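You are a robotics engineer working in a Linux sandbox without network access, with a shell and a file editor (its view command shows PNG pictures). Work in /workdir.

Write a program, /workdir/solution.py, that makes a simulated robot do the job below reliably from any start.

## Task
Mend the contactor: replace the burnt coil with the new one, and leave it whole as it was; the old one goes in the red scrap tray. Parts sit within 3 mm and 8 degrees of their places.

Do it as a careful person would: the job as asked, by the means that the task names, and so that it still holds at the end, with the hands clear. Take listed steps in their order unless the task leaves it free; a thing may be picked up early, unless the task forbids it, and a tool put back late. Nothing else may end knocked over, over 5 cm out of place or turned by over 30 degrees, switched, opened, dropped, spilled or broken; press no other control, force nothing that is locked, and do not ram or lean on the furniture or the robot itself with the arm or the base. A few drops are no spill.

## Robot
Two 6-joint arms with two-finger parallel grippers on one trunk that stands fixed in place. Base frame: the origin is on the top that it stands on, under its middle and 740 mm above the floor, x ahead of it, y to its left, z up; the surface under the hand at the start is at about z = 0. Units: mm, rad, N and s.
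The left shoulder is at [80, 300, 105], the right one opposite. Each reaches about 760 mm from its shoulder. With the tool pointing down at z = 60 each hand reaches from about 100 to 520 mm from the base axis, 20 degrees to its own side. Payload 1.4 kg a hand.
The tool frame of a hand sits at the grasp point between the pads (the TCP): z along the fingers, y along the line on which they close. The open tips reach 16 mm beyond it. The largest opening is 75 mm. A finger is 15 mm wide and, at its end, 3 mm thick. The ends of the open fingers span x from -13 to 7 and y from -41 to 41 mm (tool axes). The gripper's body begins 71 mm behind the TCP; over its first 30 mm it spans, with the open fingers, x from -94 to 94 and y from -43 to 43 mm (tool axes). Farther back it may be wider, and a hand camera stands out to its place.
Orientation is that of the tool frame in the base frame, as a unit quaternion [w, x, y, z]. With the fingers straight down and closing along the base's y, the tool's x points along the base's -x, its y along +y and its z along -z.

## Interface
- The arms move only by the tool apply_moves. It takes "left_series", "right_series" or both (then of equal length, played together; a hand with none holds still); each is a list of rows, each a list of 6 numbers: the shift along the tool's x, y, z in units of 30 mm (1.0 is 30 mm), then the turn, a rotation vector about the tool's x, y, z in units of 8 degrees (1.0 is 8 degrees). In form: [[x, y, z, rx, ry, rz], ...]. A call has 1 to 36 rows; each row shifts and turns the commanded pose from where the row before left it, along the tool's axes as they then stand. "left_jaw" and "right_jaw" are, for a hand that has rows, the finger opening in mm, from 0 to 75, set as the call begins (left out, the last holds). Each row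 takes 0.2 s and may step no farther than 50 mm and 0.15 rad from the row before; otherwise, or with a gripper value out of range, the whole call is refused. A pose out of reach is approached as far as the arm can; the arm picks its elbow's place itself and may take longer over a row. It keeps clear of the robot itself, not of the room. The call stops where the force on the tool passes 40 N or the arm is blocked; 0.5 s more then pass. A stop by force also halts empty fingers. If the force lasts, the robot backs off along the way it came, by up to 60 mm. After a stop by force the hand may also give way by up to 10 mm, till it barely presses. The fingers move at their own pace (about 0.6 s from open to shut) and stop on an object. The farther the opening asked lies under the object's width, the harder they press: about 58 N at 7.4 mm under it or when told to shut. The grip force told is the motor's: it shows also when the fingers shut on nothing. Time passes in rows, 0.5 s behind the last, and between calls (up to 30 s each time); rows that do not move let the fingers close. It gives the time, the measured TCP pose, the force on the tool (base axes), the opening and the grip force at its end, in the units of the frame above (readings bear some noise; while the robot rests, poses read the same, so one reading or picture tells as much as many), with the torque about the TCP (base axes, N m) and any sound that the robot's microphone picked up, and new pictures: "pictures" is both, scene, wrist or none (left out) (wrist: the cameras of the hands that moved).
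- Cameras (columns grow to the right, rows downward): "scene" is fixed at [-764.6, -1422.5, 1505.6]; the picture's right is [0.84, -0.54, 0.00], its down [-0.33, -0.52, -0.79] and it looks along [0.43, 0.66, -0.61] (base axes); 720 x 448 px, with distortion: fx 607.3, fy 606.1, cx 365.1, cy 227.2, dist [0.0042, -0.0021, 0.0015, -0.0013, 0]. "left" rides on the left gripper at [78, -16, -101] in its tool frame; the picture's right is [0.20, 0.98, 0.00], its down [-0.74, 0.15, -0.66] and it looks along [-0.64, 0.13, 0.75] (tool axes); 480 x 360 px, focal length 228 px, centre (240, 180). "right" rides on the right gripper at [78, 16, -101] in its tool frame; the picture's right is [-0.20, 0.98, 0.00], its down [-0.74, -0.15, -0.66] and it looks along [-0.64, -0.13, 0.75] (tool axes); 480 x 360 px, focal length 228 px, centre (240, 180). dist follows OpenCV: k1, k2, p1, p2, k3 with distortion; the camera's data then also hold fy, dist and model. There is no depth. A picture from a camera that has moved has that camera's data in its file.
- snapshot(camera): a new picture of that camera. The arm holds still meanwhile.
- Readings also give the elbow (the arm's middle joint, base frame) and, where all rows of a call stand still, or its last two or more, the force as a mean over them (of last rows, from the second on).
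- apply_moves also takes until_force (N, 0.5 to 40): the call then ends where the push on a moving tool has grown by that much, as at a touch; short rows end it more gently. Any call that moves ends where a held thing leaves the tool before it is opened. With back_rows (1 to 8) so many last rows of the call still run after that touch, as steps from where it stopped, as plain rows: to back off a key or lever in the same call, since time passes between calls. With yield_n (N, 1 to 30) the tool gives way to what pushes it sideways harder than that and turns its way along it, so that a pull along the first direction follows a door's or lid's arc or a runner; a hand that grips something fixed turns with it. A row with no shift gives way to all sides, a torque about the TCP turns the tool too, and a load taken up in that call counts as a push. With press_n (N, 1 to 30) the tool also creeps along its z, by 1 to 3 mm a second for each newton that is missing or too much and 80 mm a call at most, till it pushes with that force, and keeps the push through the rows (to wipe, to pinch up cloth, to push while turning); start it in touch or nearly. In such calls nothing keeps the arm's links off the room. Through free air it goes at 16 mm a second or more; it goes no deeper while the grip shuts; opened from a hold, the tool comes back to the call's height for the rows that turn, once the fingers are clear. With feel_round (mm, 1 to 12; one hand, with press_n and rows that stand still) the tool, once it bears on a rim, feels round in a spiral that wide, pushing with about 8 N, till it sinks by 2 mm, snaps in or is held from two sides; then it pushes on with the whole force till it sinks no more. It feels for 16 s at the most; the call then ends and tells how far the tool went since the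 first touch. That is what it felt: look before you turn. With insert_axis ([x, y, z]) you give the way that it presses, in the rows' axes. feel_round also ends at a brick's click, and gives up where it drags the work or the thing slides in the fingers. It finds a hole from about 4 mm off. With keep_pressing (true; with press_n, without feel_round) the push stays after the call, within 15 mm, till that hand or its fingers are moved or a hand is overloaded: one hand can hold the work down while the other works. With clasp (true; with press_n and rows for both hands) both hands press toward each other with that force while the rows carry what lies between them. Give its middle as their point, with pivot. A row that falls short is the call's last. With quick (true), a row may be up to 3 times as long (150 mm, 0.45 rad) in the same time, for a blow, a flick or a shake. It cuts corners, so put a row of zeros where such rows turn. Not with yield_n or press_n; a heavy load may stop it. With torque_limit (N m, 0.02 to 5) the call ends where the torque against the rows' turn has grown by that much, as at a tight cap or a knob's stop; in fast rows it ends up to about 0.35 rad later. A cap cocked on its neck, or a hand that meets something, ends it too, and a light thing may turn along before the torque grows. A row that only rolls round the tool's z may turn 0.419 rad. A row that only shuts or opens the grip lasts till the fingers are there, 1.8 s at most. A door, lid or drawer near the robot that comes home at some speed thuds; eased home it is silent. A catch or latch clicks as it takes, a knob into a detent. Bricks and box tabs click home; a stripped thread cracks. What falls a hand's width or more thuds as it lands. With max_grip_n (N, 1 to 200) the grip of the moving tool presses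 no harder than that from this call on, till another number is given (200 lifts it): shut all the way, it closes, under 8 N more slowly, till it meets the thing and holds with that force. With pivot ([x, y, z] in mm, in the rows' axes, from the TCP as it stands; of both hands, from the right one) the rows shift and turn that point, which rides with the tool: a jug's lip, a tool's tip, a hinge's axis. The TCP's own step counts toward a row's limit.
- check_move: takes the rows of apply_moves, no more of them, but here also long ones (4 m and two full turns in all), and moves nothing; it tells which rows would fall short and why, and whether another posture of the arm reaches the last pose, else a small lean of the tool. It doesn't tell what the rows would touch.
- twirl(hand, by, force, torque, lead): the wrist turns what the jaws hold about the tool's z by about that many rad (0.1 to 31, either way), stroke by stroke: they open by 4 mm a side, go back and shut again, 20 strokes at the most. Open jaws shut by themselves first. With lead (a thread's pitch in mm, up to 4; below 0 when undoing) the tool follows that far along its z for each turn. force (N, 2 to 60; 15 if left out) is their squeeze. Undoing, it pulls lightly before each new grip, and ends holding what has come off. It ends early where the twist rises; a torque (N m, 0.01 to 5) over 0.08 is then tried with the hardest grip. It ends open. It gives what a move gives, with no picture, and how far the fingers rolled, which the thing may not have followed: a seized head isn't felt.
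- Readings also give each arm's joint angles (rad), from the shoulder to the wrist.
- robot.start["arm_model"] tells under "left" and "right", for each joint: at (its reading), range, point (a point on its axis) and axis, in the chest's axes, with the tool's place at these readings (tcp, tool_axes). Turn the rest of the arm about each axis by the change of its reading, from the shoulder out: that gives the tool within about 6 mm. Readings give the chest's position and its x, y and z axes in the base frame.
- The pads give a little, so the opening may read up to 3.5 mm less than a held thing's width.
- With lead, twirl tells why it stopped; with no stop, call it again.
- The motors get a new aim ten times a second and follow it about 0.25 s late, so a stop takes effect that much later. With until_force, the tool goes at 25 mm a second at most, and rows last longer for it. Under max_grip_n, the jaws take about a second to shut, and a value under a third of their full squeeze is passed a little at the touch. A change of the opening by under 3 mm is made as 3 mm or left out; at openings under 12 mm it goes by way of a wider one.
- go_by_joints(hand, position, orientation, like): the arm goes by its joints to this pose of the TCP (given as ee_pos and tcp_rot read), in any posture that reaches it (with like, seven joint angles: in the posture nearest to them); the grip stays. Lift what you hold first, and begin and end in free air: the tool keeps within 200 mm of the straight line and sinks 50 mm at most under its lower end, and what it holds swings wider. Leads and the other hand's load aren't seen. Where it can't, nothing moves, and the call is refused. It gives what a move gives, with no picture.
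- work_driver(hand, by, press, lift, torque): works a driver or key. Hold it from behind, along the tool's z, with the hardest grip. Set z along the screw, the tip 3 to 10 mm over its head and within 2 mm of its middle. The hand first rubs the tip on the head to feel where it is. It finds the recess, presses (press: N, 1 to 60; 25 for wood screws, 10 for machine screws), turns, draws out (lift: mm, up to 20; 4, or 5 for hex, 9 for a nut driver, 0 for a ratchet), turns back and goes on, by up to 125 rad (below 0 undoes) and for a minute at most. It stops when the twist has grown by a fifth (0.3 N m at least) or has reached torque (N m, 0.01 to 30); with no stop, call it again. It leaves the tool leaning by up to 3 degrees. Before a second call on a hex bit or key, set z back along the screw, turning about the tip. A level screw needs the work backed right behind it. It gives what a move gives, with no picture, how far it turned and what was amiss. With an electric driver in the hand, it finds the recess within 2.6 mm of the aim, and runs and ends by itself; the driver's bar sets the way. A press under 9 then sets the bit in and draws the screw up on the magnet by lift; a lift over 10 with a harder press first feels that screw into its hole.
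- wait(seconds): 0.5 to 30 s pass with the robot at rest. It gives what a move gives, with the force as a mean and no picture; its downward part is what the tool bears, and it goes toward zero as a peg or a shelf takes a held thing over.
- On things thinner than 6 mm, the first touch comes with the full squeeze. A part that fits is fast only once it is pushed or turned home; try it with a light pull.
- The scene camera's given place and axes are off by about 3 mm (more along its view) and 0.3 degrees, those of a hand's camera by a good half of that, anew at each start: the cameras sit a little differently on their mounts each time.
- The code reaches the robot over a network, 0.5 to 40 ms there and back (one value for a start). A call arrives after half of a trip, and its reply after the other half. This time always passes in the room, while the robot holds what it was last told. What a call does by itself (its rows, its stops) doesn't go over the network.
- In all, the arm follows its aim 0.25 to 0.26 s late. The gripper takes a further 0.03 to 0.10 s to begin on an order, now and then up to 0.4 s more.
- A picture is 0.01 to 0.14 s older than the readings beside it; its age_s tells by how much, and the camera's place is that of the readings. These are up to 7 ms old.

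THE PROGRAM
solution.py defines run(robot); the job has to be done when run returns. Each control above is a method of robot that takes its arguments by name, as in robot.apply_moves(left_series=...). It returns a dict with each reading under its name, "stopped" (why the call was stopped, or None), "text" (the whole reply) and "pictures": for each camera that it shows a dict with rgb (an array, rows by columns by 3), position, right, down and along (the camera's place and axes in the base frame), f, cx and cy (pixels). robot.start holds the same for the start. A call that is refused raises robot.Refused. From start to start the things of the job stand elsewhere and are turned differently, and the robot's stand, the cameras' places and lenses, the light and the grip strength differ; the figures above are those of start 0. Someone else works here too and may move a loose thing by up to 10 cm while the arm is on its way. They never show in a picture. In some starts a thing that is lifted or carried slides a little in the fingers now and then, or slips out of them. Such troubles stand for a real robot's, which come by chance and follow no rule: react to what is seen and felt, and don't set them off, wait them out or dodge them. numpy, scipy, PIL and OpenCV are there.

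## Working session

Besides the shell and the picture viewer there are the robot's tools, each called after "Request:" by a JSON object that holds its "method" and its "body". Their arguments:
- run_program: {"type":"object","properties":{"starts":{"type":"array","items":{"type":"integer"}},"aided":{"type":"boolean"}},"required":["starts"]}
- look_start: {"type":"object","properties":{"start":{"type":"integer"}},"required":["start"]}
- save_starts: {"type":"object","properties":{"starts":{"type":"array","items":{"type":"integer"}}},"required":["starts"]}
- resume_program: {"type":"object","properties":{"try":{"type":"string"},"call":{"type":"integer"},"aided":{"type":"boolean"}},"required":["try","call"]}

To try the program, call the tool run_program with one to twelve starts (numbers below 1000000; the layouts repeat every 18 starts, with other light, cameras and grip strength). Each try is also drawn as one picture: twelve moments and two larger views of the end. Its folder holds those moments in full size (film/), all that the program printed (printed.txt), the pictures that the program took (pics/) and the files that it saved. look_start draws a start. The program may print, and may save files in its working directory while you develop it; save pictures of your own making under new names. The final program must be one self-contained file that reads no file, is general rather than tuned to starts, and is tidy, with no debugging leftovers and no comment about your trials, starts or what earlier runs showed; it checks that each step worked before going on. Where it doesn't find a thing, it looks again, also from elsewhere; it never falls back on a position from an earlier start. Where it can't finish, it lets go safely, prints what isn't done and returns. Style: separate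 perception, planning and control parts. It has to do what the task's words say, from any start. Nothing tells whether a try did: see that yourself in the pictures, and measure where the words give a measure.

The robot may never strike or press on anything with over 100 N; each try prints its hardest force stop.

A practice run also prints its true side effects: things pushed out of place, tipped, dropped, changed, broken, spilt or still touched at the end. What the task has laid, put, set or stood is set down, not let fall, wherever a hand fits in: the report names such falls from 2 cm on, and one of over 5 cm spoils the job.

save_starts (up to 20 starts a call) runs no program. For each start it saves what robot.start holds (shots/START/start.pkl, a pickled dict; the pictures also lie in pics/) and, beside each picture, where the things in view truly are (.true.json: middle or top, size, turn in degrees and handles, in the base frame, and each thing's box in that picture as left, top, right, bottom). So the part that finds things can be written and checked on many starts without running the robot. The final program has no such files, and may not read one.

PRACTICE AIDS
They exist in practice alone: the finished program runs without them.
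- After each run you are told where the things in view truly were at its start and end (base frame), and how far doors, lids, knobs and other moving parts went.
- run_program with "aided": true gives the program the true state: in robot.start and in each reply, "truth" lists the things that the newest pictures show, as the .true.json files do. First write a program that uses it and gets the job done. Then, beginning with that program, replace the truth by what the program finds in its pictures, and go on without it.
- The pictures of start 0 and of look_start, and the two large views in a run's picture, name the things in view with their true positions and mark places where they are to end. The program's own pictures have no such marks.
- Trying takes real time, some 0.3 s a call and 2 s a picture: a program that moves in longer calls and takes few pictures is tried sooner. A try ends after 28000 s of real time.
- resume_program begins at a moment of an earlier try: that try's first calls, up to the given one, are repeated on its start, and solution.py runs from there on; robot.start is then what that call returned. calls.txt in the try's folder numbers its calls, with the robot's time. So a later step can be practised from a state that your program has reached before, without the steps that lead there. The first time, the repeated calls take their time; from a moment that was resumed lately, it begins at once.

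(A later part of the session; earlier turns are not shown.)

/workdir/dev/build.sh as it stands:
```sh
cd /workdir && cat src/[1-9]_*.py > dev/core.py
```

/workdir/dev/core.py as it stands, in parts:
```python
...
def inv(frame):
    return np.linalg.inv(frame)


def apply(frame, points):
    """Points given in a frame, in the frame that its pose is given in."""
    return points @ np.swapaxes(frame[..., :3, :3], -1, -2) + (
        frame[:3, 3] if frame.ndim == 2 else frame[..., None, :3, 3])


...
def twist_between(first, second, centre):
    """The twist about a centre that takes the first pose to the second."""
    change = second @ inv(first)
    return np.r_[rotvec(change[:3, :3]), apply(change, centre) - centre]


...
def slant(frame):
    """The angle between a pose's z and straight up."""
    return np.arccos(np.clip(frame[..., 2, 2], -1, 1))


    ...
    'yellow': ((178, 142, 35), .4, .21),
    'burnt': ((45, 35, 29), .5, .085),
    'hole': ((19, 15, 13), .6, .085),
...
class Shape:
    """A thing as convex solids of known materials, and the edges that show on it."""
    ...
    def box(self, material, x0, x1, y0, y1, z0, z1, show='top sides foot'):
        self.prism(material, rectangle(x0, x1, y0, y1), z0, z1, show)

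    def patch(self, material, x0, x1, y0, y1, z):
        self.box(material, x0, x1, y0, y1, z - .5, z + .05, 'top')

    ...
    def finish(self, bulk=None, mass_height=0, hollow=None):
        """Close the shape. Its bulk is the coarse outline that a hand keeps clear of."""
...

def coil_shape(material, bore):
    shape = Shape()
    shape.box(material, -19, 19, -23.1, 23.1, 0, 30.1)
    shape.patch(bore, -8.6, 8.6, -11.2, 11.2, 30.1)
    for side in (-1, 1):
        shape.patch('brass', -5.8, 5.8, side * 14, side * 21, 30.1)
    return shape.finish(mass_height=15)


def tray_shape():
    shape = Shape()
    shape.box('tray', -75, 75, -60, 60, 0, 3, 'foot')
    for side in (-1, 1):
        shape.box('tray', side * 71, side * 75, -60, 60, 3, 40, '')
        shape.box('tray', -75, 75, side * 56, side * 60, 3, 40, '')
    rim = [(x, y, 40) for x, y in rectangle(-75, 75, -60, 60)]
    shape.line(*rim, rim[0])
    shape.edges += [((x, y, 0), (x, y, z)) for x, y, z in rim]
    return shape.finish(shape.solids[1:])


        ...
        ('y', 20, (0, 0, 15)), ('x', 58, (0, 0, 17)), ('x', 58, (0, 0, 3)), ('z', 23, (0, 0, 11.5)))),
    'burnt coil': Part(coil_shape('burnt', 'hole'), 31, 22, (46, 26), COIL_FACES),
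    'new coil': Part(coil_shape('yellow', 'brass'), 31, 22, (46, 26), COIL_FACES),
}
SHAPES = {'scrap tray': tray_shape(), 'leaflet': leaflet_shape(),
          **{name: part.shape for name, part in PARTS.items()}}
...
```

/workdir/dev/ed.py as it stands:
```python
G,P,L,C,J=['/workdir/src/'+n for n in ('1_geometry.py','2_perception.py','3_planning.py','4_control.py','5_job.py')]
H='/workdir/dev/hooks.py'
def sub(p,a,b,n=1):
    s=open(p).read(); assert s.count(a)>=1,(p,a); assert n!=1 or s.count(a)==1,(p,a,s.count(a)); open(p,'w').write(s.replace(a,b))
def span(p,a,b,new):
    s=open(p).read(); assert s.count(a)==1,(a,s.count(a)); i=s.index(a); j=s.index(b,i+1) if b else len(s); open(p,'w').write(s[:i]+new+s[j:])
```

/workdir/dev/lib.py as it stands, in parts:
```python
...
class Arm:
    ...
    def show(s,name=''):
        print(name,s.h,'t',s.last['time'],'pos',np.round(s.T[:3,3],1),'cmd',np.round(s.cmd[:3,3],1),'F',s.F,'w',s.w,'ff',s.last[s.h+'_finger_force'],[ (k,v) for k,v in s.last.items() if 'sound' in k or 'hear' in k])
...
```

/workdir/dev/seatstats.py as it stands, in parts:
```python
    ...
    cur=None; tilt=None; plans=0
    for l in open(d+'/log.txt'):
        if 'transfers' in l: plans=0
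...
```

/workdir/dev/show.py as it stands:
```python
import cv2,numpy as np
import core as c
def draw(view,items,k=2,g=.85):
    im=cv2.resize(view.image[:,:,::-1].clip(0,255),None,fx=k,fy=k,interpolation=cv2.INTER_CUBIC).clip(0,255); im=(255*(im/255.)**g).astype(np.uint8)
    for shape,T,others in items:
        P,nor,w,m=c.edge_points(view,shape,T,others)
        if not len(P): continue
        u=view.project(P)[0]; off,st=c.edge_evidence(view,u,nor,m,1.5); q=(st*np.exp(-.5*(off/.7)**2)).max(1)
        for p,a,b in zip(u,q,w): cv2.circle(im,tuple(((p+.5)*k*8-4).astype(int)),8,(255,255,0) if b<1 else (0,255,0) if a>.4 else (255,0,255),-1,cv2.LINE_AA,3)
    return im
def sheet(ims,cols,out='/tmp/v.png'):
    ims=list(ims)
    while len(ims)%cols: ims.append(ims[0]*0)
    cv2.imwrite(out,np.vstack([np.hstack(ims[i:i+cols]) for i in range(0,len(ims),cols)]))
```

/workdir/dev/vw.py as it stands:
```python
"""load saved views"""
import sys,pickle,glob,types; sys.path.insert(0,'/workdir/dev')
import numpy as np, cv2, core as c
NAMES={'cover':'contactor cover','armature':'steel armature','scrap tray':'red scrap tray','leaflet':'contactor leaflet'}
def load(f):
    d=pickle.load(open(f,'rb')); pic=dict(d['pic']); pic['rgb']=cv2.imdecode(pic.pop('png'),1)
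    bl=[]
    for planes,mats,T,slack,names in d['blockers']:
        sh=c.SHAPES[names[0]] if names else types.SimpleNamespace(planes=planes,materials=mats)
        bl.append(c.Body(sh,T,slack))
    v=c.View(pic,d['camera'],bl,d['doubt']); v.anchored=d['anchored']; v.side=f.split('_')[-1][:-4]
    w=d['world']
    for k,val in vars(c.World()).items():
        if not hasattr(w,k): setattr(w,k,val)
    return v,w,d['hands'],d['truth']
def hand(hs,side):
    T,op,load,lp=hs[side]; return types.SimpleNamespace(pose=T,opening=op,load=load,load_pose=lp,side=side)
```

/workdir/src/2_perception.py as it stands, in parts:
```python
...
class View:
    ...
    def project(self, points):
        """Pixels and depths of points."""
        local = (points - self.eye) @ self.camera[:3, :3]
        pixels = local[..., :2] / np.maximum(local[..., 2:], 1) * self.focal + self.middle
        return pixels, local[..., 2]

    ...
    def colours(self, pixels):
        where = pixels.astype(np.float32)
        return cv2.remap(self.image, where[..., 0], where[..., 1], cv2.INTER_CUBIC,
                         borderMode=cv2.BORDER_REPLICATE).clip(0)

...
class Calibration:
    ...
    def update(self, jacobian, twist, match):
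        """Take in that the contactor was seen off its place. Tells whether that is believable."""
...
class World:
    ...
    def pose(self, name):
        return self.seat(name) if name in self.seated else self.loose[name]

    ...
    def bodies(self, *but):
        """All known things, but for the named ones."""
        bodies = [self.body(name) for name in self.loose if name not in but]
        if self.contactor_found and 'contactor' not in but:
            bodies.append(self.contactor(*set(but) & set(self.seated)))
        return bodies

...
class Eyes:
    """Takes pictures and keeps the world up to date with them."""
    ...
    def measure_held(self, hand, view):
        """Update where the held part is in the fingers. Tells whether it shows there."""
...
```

```bash
cd /workdir/dev && grep SLID ../runs/0[12]*/log.txt | sed -E 's/ +/ /g; s/\.\.\/runs\///; s/\/log.txt//' | cut -c1-200; cat > heldcheck.py <<'EOF'
"""heldcheck.py run call: redo measure_held from the gripped pose"""
from vw import *
np.set_printoptions(precision=1,suppress=True,linewidth=200)
import show
def redo(f,draw=None):
    v,w,hs,truth=load(f); d=pickle.load(open(f,'rb')); h=hand(hs,v.side)
    if not h.load: return
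    h.gripped_at=d['gripped'][v.side]; g0=h.gripped_at
    class H: 
        held_pose=property(lambda s:s.pose@s.load_pose)
    hh=H(); vars(hh).update(vars(h)); eyes=c.Eyes(None,w,{})
    before=hh.held_pose; seen=[]
    tr,ft=c.track,c.fit
    def track(*a,**k):
        m=tr(*a,**k); seen.append(m); return m
    c.track=track
    r=eyes.measure_held(hh,v); c.track=tr
    sh=c.SHAPES[h.load]; tw=c.twist_between(before,hh.held_pose,c.apply(before,sh.centre)); R=hh.pose[:3,:3]
    t=truth.get(NAMES.get(h.load,h.load)); e=''
    if t and d['C'] is not None:
        e=c.apply(c.inv(w.calibration.contactor)@hh.held_pose,sh.centre)-c.apply(c.inv(d['C']),np.array(t['centre'])); e=f'err {e} tilt {np.degrees(c.slant(hh.held_pose)):.1f} true {t.get("tilt")}'
    print(f.split('runs/')[1],h.load,r,'SLID' if hh.gripped_at is not g0 else '',[f'{m.quality:.2f}/{m.support:.0f}' for m in seen],np.degrees(tw[:3]@R),tw[3:]@R,e)
    if draw is not None:
        v.blockers=[b for b in v.blockers if b.shape is not sh]; draw.append(show.draw(v,[(sh,hh.held_pose,w.bodies())],2))
if __name__=='__main__':
    ims=[]
    for a in sys.argv[1:]:
        run,n=a.split(':')
        for f in glob.glob(f'/workdir/runs/{run}/vw/{int(n):03d}_*'): redo(f,ims)
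    while len(ims)%2: ims.append(ims[0]*0)
    cv2.imwrite('/tmp/v.png',np.vstack([np.hstack(ims[i:i+2]) for i in range(0,len(ims),2)]))
EOF
python heldcheck.py $(grep SLID ../runs/02[13]*/log.txt | sed -E 's/.*runs\/([^/]*)\/log.txt:\[ *([0-9]+).*/\1:\2/')
```

```text
021_start11:[ 64 t 134.5] held armature TrueSLID q 0.64 n 104 change [ 1.03 -1. -0.14] [-0.45 0.65 -3.49] rel [ -3.86 148.51 24. ] [ 0.46 -1.33 60.19] ERR [-1. -0.7 3.5] yaw 0.2
021_start2:[ 30 t 73.6] held cover TrueSLID q 0.59 n 576 change [ 0.62 -0.57 -0.04] [0.34 2.91 0.83] rel [ -0.94 181.29 28.63] [ 0.35 0.44 -0.46] ERR [-0.6 1. 0.7] yaw -0.5
023_start0:[130 t 275.1] held new coil TrueSLID q 0.45 n 171 change [ 0.33 10.38 -0.17] [ 2.57 0.43 -3.73] rel [-4.48 -1.33 69.24] [ 0.17 11.3 0.41] ERR [ 2.5 -0.4 -4. ] yaw 0.4
023_start0:[299 t 488.7] held new coil TrueSLID q 0.87 n 174 change [-0.07 -0.04 -0.1 ] [-0.38 0.02 0.11] rel [-2.86 -2. 55.17] [-0.21 0.2 -0.19] ERR [ 1.2 0.1 -0.8] yaw -0.2
023_start10:[ 76 t 154.7] held armature TrueSLID q 0.57 n 104 change [-0.1 1.44 0.41] [ 1.81 -1.45 0.24] rel [ 164.6 -281.95 28.03] [-0.1 2.18 -2.11] ERR [-2. -5.9 -3.5] yaw -0.1
023_start14:[132 t 274.3] held burnt coil TrueSLID q 0.17 n 202 change [ 1.51 1.44 -0.17] [ 0.06 0.88 -22.93] rel [ 21.25 -278.01 42.01] [ 1.47 1.74 -90.93] ERR [-3.5 -2.1 -0.9] yaw 0.1
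023_start14:[160 t 324.3] held new coil TrueSLID q 0.64 n 194 change [ 1.6 -2.67 0.08] [ 0.02 0.98 -0.6 ] rel [ 64.26 -145.24 29.37] [ 1.92 -2.57 -104.77] ERR [-0.1 -0.8 1.4] yaw 0.2
023_start4:[ 30 t 69.8] held cover TrueSLID q 0.30 n 506 change [-2.81 -4.7 0.09] [ 2.51 1.43 -4.85] rel [122.89 305.35 31.4 ] [ 1.06 4.27 -30.51] ERR [ 0.8 8.7 -0.7] yaw 0.5
021_start11/vw/064_right.pkl armature True SLID ['0.50/103', '0.64/102'] [ 0.3 -1.4  0.1] [-0.   0.7  3.5] err [-1.  -0.7  3.5] tilt 1.3 true 3
021_start2/vw/030_left.pkl cover True SLID ['0.34/552', '0.59/576'] [-0.6 -0.6  0.2] [-0.6  2.9 -0.7] err [-0.6  1.   0.7] tilt 0.6 true 1
023_start0/vw/130_right.pkl new coil True SLID ['0.45/176', '0.45/170'] [-0.2 10.5  0.3] [0.5 0.5 4.2] err [ 2.2 -0.3 -3.8] tilt 11.4 true 1
023_start0/vw/299_right.pkl new coil True SLID ['0.30/98', '0.80/96'] [ 0.1 -0.   0. ] [ 0.2  0.  -0.4] err [ 1.1  0.1 -0.7] tilt 0.3 true 6
023_start10/vw/076_right.pkl armature True SLID ['0.42/104', '0.56/103'] [-0.1  1.5 -0.4] [-1.6 -1.3  0. ] err [-2.3 -5.8 -3.2] tilt 2.3 true 1
023_start14/vw/132_right.pkl burnt coil True SLID ['0.14/204', '0.17/203'] [0.  2.1 0.2] [ 6.5  0.8 22. ] err [-3.4 -2.1 -0.9] tilt 2.0 true 2
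023_start14/vw/160_right.pkl new coil True SLID ['0.52/184', '0.64/192'] [-0.  -3.1 -0.1] [-0.3  0.8  0.7] err [-0.1 -0.8  1.4] tilt 2.8 true 3
023_start4/vw/030_left.pkl cover True SLID ['0.18/523', '0.30/500'] [ 0.  -5.5 -0.1] [1.2 2.5 4.9] err [ 0.8  8.7 -0.7] tilt 4.4 true 5
```

```bash
cd /workdir/dev && cat crop.py; cat > t.py <<'EOF'
from vw import *
ims=[]
for f,name in (('023_start0/vw/100_right','new coil'),('023_start0/vw/134_right',None),('023_start5/vw/*',0)):
    pass
import glob
def crop(f,frame,name,k=7):
    v,w,hs,truth=load(f); p=v.project(c.apply(frame(w,hs,v),c.SHAPES[name].centre))[0].astype(int); r=65
    d=pickle.load(open(f,'rb')); im=cv2.imdecode(d['pic']['png'],1)[...,::-1]
    im=cv2.copyMakeBorder(np.ascontiguousarray(im),r,r,r,r,0)[p[1]:p[1]+2*r,p[0]:p[0]+2*r]
    if name=='burnt coil': im=(255*(im/255.)**.5).astype(np.uint8)
    return cv2.resize(im,None,fx=5,fy=5,interpolation=cv2.INTER_CUBIC)
import re
for run,name,k in (('023_start5','new coil',0),('023_start6','new coil',0),('023_start15','new coil',0),('023_start5','burnt coil',0),('023_start6','burnt coil',0),('023_start15','burnt coil',0)):
    l=[x for x in open(f'../runs/{run}/log.txt') if f'held {name}' in x][k]; n=int(l[1:4])
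    f=glob.glob(f'../runs/{run}/vw/{n:03d}_*')[0]
    ims.append(crop(f,lambda w,hs,v:hs[v.side][0]@hs[v.side][3],name))
cv2.imwrite('/tmp/v.png',np.vstack([np.hstack(ims[:3]),np.hstack(ims[3:])]))
EOF
python t.py
```

```text
import sys,glob,cv2,numpy as np
# crop.py run x0 y0 x1 y1 scale cols patterns...
run=sys.argv[1]; x0,y0,x1,y1=map(int,sys.argv[2:6]); k=float(sys.argv[6]); cols=int(sys.argv[7])
d=glob.glob(f'/workdir/runs/{run}*')[0]
fs=[f for p in sys.argv[8:] for f in sorted(glob.glob(f'{d}/ov/{p}*'))]
ims=[]
for f in fs:
    im=cv2.resize(cv2.imread(f)[y0:y1,x0:x1],None,fx=k,fy=k,interpolation=cv2.INTER_CUBIC)
    cv2.putText(im,f.split('/')[-1][:-4],(5,18),0,.55,(255,255,255),2); ims.append(im)
while len(ims)%cols: ims.append(ims[0]*0)
cv2.imwrite('/tmp/v.png',np.vstack([np.hstack(ims[i:i+cols]) for i in range(0,len(ims),cols)]))
```

View /tmp/v.png

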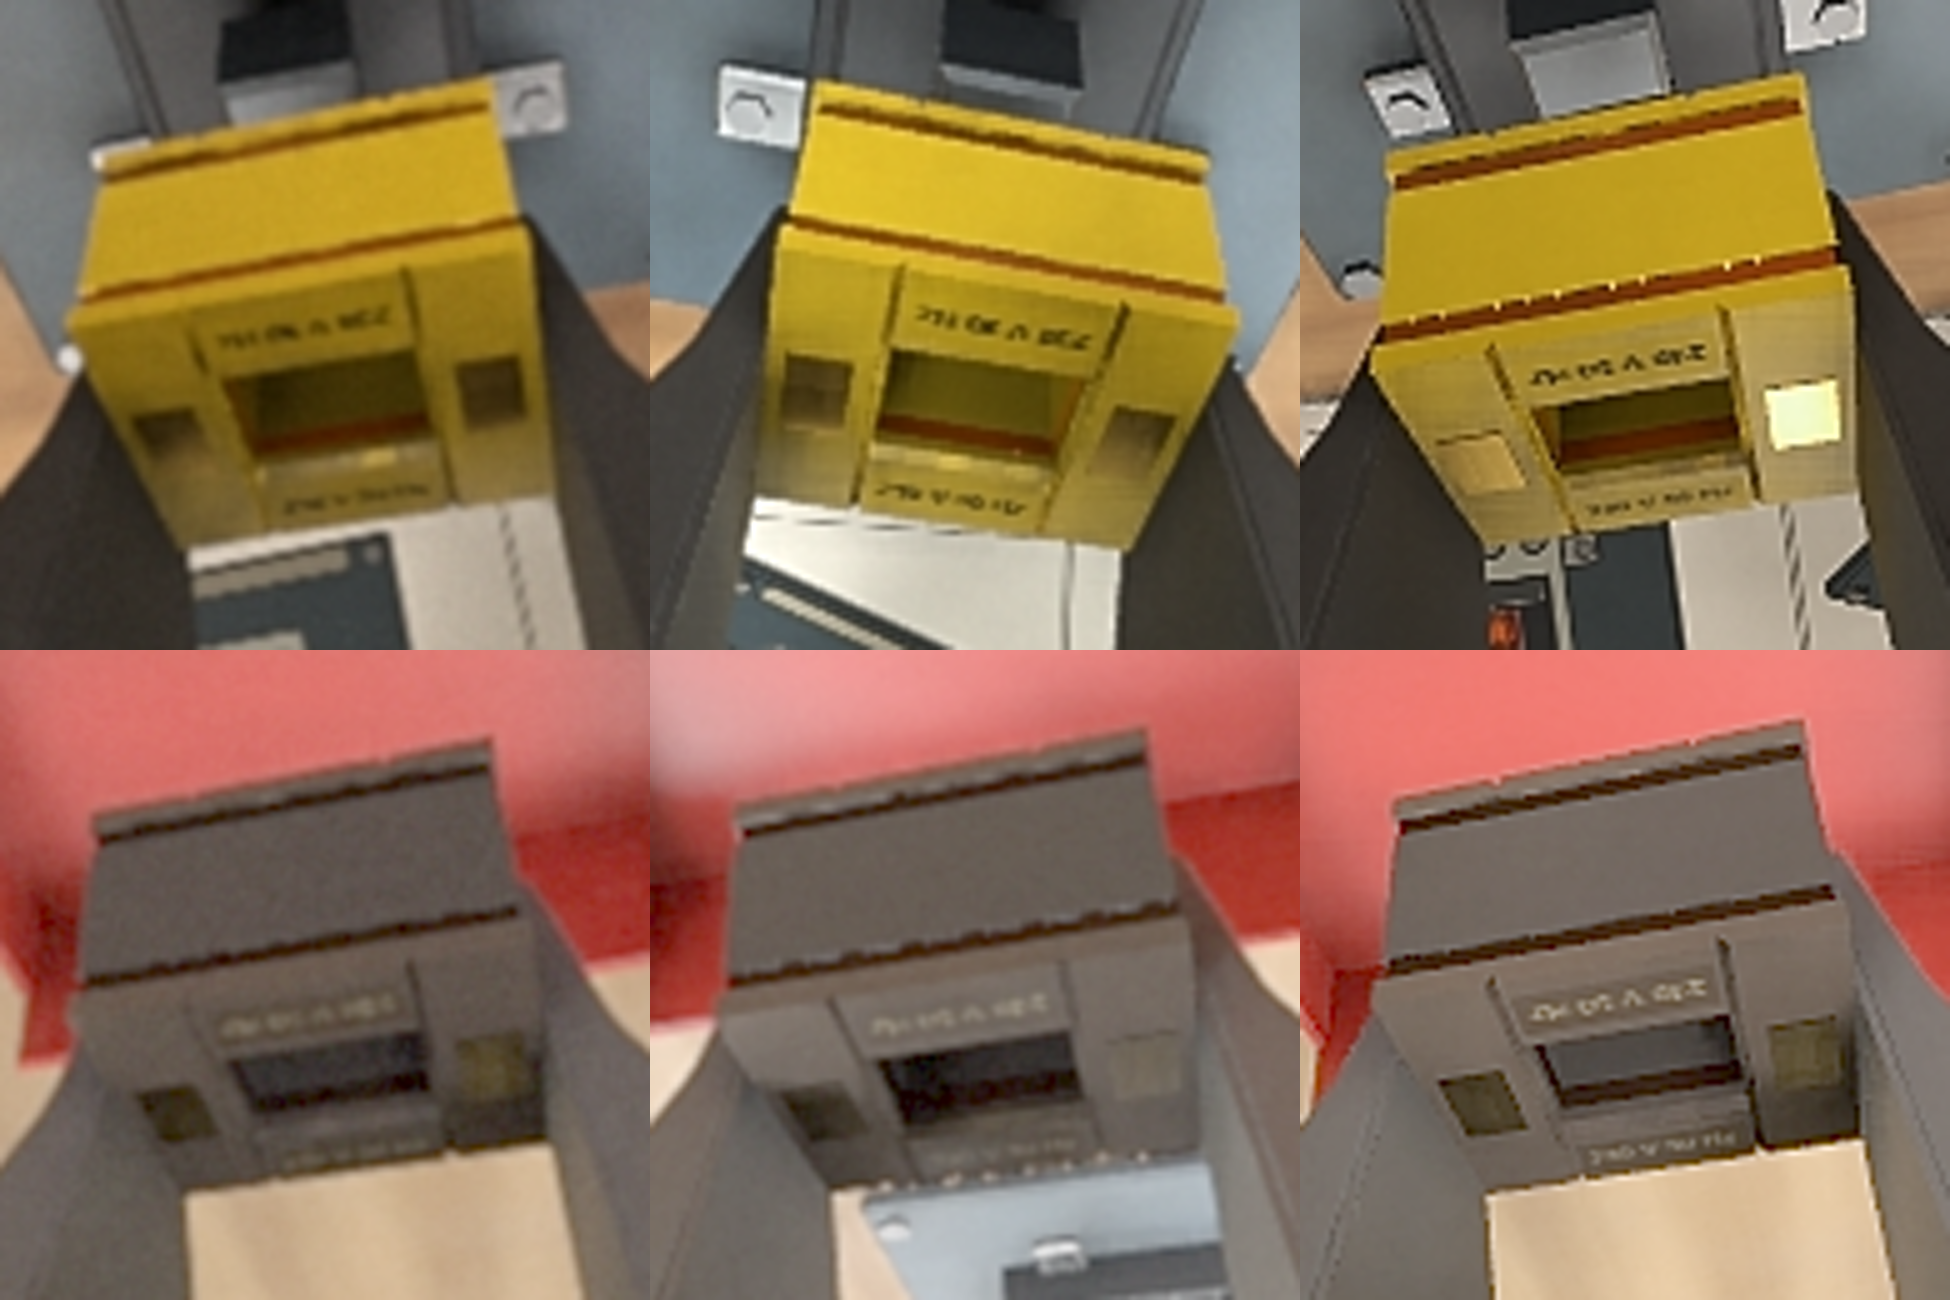

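```bash
cd /workdir/dev && cat > t.py <<'EOF'
from vw import *
import re
ims=[]
for run in ('023_start5','023_start6','023_start15','023_start3','023_start14','023_start17','021_start9','021_start16'):
    l=[x for x in open(f'../runs/{run}/log.txt') if 'held new coil' in x][1]; n=int(l[1:4])
    f=glob.glob(f'../runs/{run}/vw/{n:03d}_*')[0]; v,w,hs,truth=load(f); T=hs[v.side][0]@hs[v.side][3]
    s=np.sign(c.apply(c.inv(T),v.eye)[0])
    z,y=np.mgrid[34:-4:-.125,-27:27:.125]; P=np.stack([0*y+19*s,y,z],-1)
    a=v.colours(v.project(c.apply(T,P.reshape(-1,3)))[0].reshape(*y.shape,2)).copy()
    for k in range(0,31,2): a[int((34-k)*8),:12 if k%10 else 30]=255
    x,y=np.mgrid[-23:23:.125,-27:27:.125]; P=np.stack([x*s,y,0*y+30.1],-1)
    b=v.colours(v.project(c.apply(T,P.reshape(-1,3)))[0].reshape(*y.shape,2)).copy()
    for k in range(-20,21,2): b[int((23+k)*8),:12 if k%10 else 30]=255; b[:12 if k%10 else 30,int((27+k)*8)]=255
    ims.append(np.vstack([b,a])[...,::-1])
cv2.imwrite('/tmp/v.png',np.vstack([np.hstack(ims[:4]),np.hstack(ims[4:])]))
EOF
python t.py
```

```text
[ WARN:0@0.438] global loadsave.cpp:1063 imwrite_ Unsupported depth image for selected encoder is fallbacked to CV_8U.
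```

View /tmp/v.png

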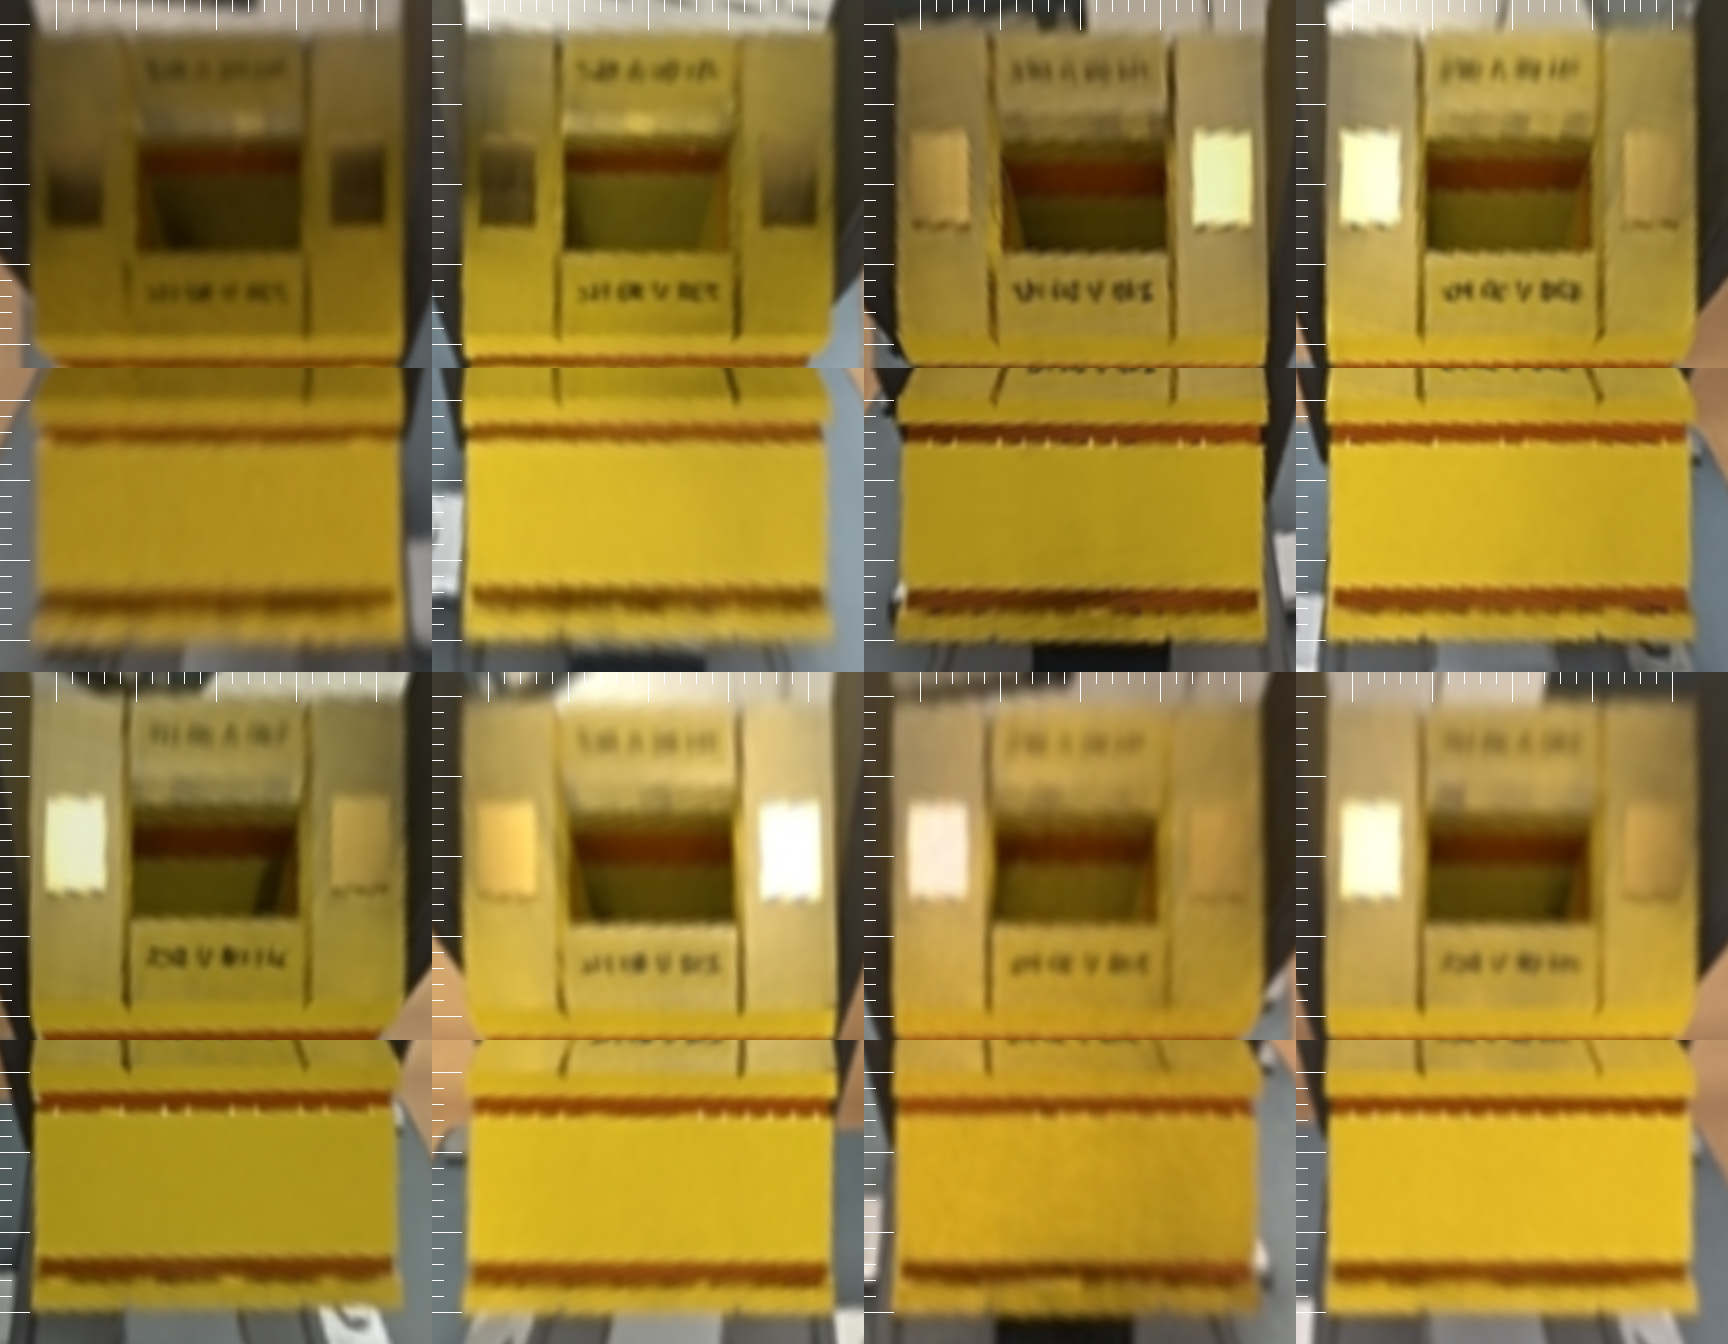

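```bash
cd /workdir/dev && cat startcheck.py; cat > t3.py <<'EOF'
from ed import *
span(G,"def coil_shape(material, bore):","def tray_shape",'''def coil_shape(material, winding, bore):
    shape = Shape()
    shape.box(material, -19, 19, -23.1, 23.1, 0, 3, 'foot')
    shape.box(winding, -18.4, 18.4, -22.5, 22.5, 3, 27, '')
    shape.box(material, -18.6, 18.6, -22.7, 22.7, 6, 24.2)
    shape.box(material, -19, 19, -23.1, 23.1, 27, 30.1, 'top foot')
    shape.patch(bore, -8.6, 8.6, -11.2, 11.2, 30.1)
    for side in (-1, 1):
        shape.patch('brass', -5.8, 5.8, side * 14, side * 21, 30.1)
    return shape.finish(mass_height=15)


''')
sub(G,"coil_shape('burnt', 'hole')","coil_shape('burnt', 'hole', 'hole')")
sub(G,"coil_shape('yellow', 'brass')","coil_shape('yellow', 'winding', 'brass')")
sub(G,"    'burnt': ((45","    'winding': ((135, 65, 25), .4, .2),\n    'burnt': ((45")
EOF
cp core.py /tmp/core_before.py; python t3.py; sh build.sh; python heldcheck.py 023_start0:130 023_start0:134 023_start14:132 023_start14:160 023_start5:$(grep "held new" ../runs/023_start5/log.txt | head -1 | cut -c2-4| tr -d ' ') 023_start5:$(grep "held burnt" ../runs/023_start5/log.txt | head -1 | cut -c2-4| tr -d ' ')
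```

```text
import sys,pickle,json,glob,types,time; sys.path.insert(0,'/workdir/dev')
import numpy as np, core as c
np.set_printoptions(precision=1,suppress=True,linewidth=200)
NAMES={'cover':'contactor cover','armature':'steel armature','scrap tray':'red scrap tray','leaflet':'contactor leaflet'}
def job(s):
    st=pickle.load(open(f'/workdir/shots/{s}/start.pkl','rb'))
    truth={}
    for f in glob.glob(f'/workdir/shots/{s}/**/*.true.json',recursive=True):
        d=json.load(open(f))
        for t in (d if isinstance(d,list) else d.get('things',[])):
            if 'centre' in t or 'middle' in t: truth[t['name']]=t
    return c.Job(types.SimpleNamespace(start=st,Refused=Exception)),st,truth
if __name__=='__main__':
    _loc=c.Search.locate; last=[]
    def loc(*a,**k):
        r=_loc(*a,**k); last[:]=[r]; return r
    c.Search.locate=loc
    for s in map(int,sys.argv[1:]):
        t0=time.time()
        j,st,truth=job(s); e,w=j.eyes,j.world; P=st['pictures']; out=[f'{s:2d}']
        def rep(name,shape):
            g=last[0]; t=truth.get(NAMES.get(name,name)); ctr=np.array(t['centre'] if t and 'centre' in t else t['middle'] if t else [9e3]*3)
            d=np.linalg.norm((c.apply(g.match.pose,shape.centre)-ctr)[:2])
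            out.append(f'{name[-7:]} {g.merit:3.1f} s{g.score:3.1f} q{g.match.quality:.2f} e{d:.0f}'+(' BAD' if d>25 else ''))
        e.find_leaflet([e.view(n,p) for n,p in P.items()]); rep('leaflet',c.SHAPES['leaflet'])
        views=[e.view(n,p) for n,p in P.items()]
        ok=e.find_contactor(views); rep('cover',w.contactor().shape)
        if ok:
            views=[e.view(n,p) for n,p in P.items()]
            for name in ('scrap tray','new coil'):
                e.find_standing(name,views,w.calibration.contactor[:3,3],420,1.5); rep(name,c.SHAPES[name])
        print(' | '.join(out),f'{time.time()-t0:.0f}s',flush=True)
023_start0/vw/130_right.pkl new coil True  ['0.63/277', '0.63/271'] [-0.2  0.2  0.4] [ 0.2  0.9 -1. ] err [-0.9  0.1  0.4] tilt 1.2 true 1
023_start0/vw/134_right.pkl new coil True  ['0.80/197', '0.80/196'] [-0.  -0.1  0.1] [-0.5 -0.9  0.6] err [ 3.2 -1.4 -3. ] tilt 0.3 true 10
023_start14/vw/132_right.pkl burnt coil True SLID ['0.13/300', '0.20/294'] [-0.   2.   0.2] [ 6.6  1.  21.8] err [-3.2 -1.9 -0.8] tilt 1.9 true 2
023_start14/vw/160_right.pkl new coil True  ['0.53/272', '0.54/272'] [-0.1 -2.9  0. ] [-0.1  0.9  0.6] err [-0.2 -0.7  1.5] tilt 2.5 true 3
023_start5/vw/110_right.pkl new coil True  ['0.56/301', '0.56/302'] [ 0.2  0.7 -0.2] [ 1.8  0.4 -1.6] err [ 0.8  0.1 -1.1] tilt 0.3 true 0
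023_start5/vw/090_right.pkl burnt coil True  ['0.38/299', '0.38/299'] [-0.2 -0.2  0.1] [-0.5 -0.8 -0. ] err [-5.4 -3.8 -0.6] tilt 0.6 true 1
```

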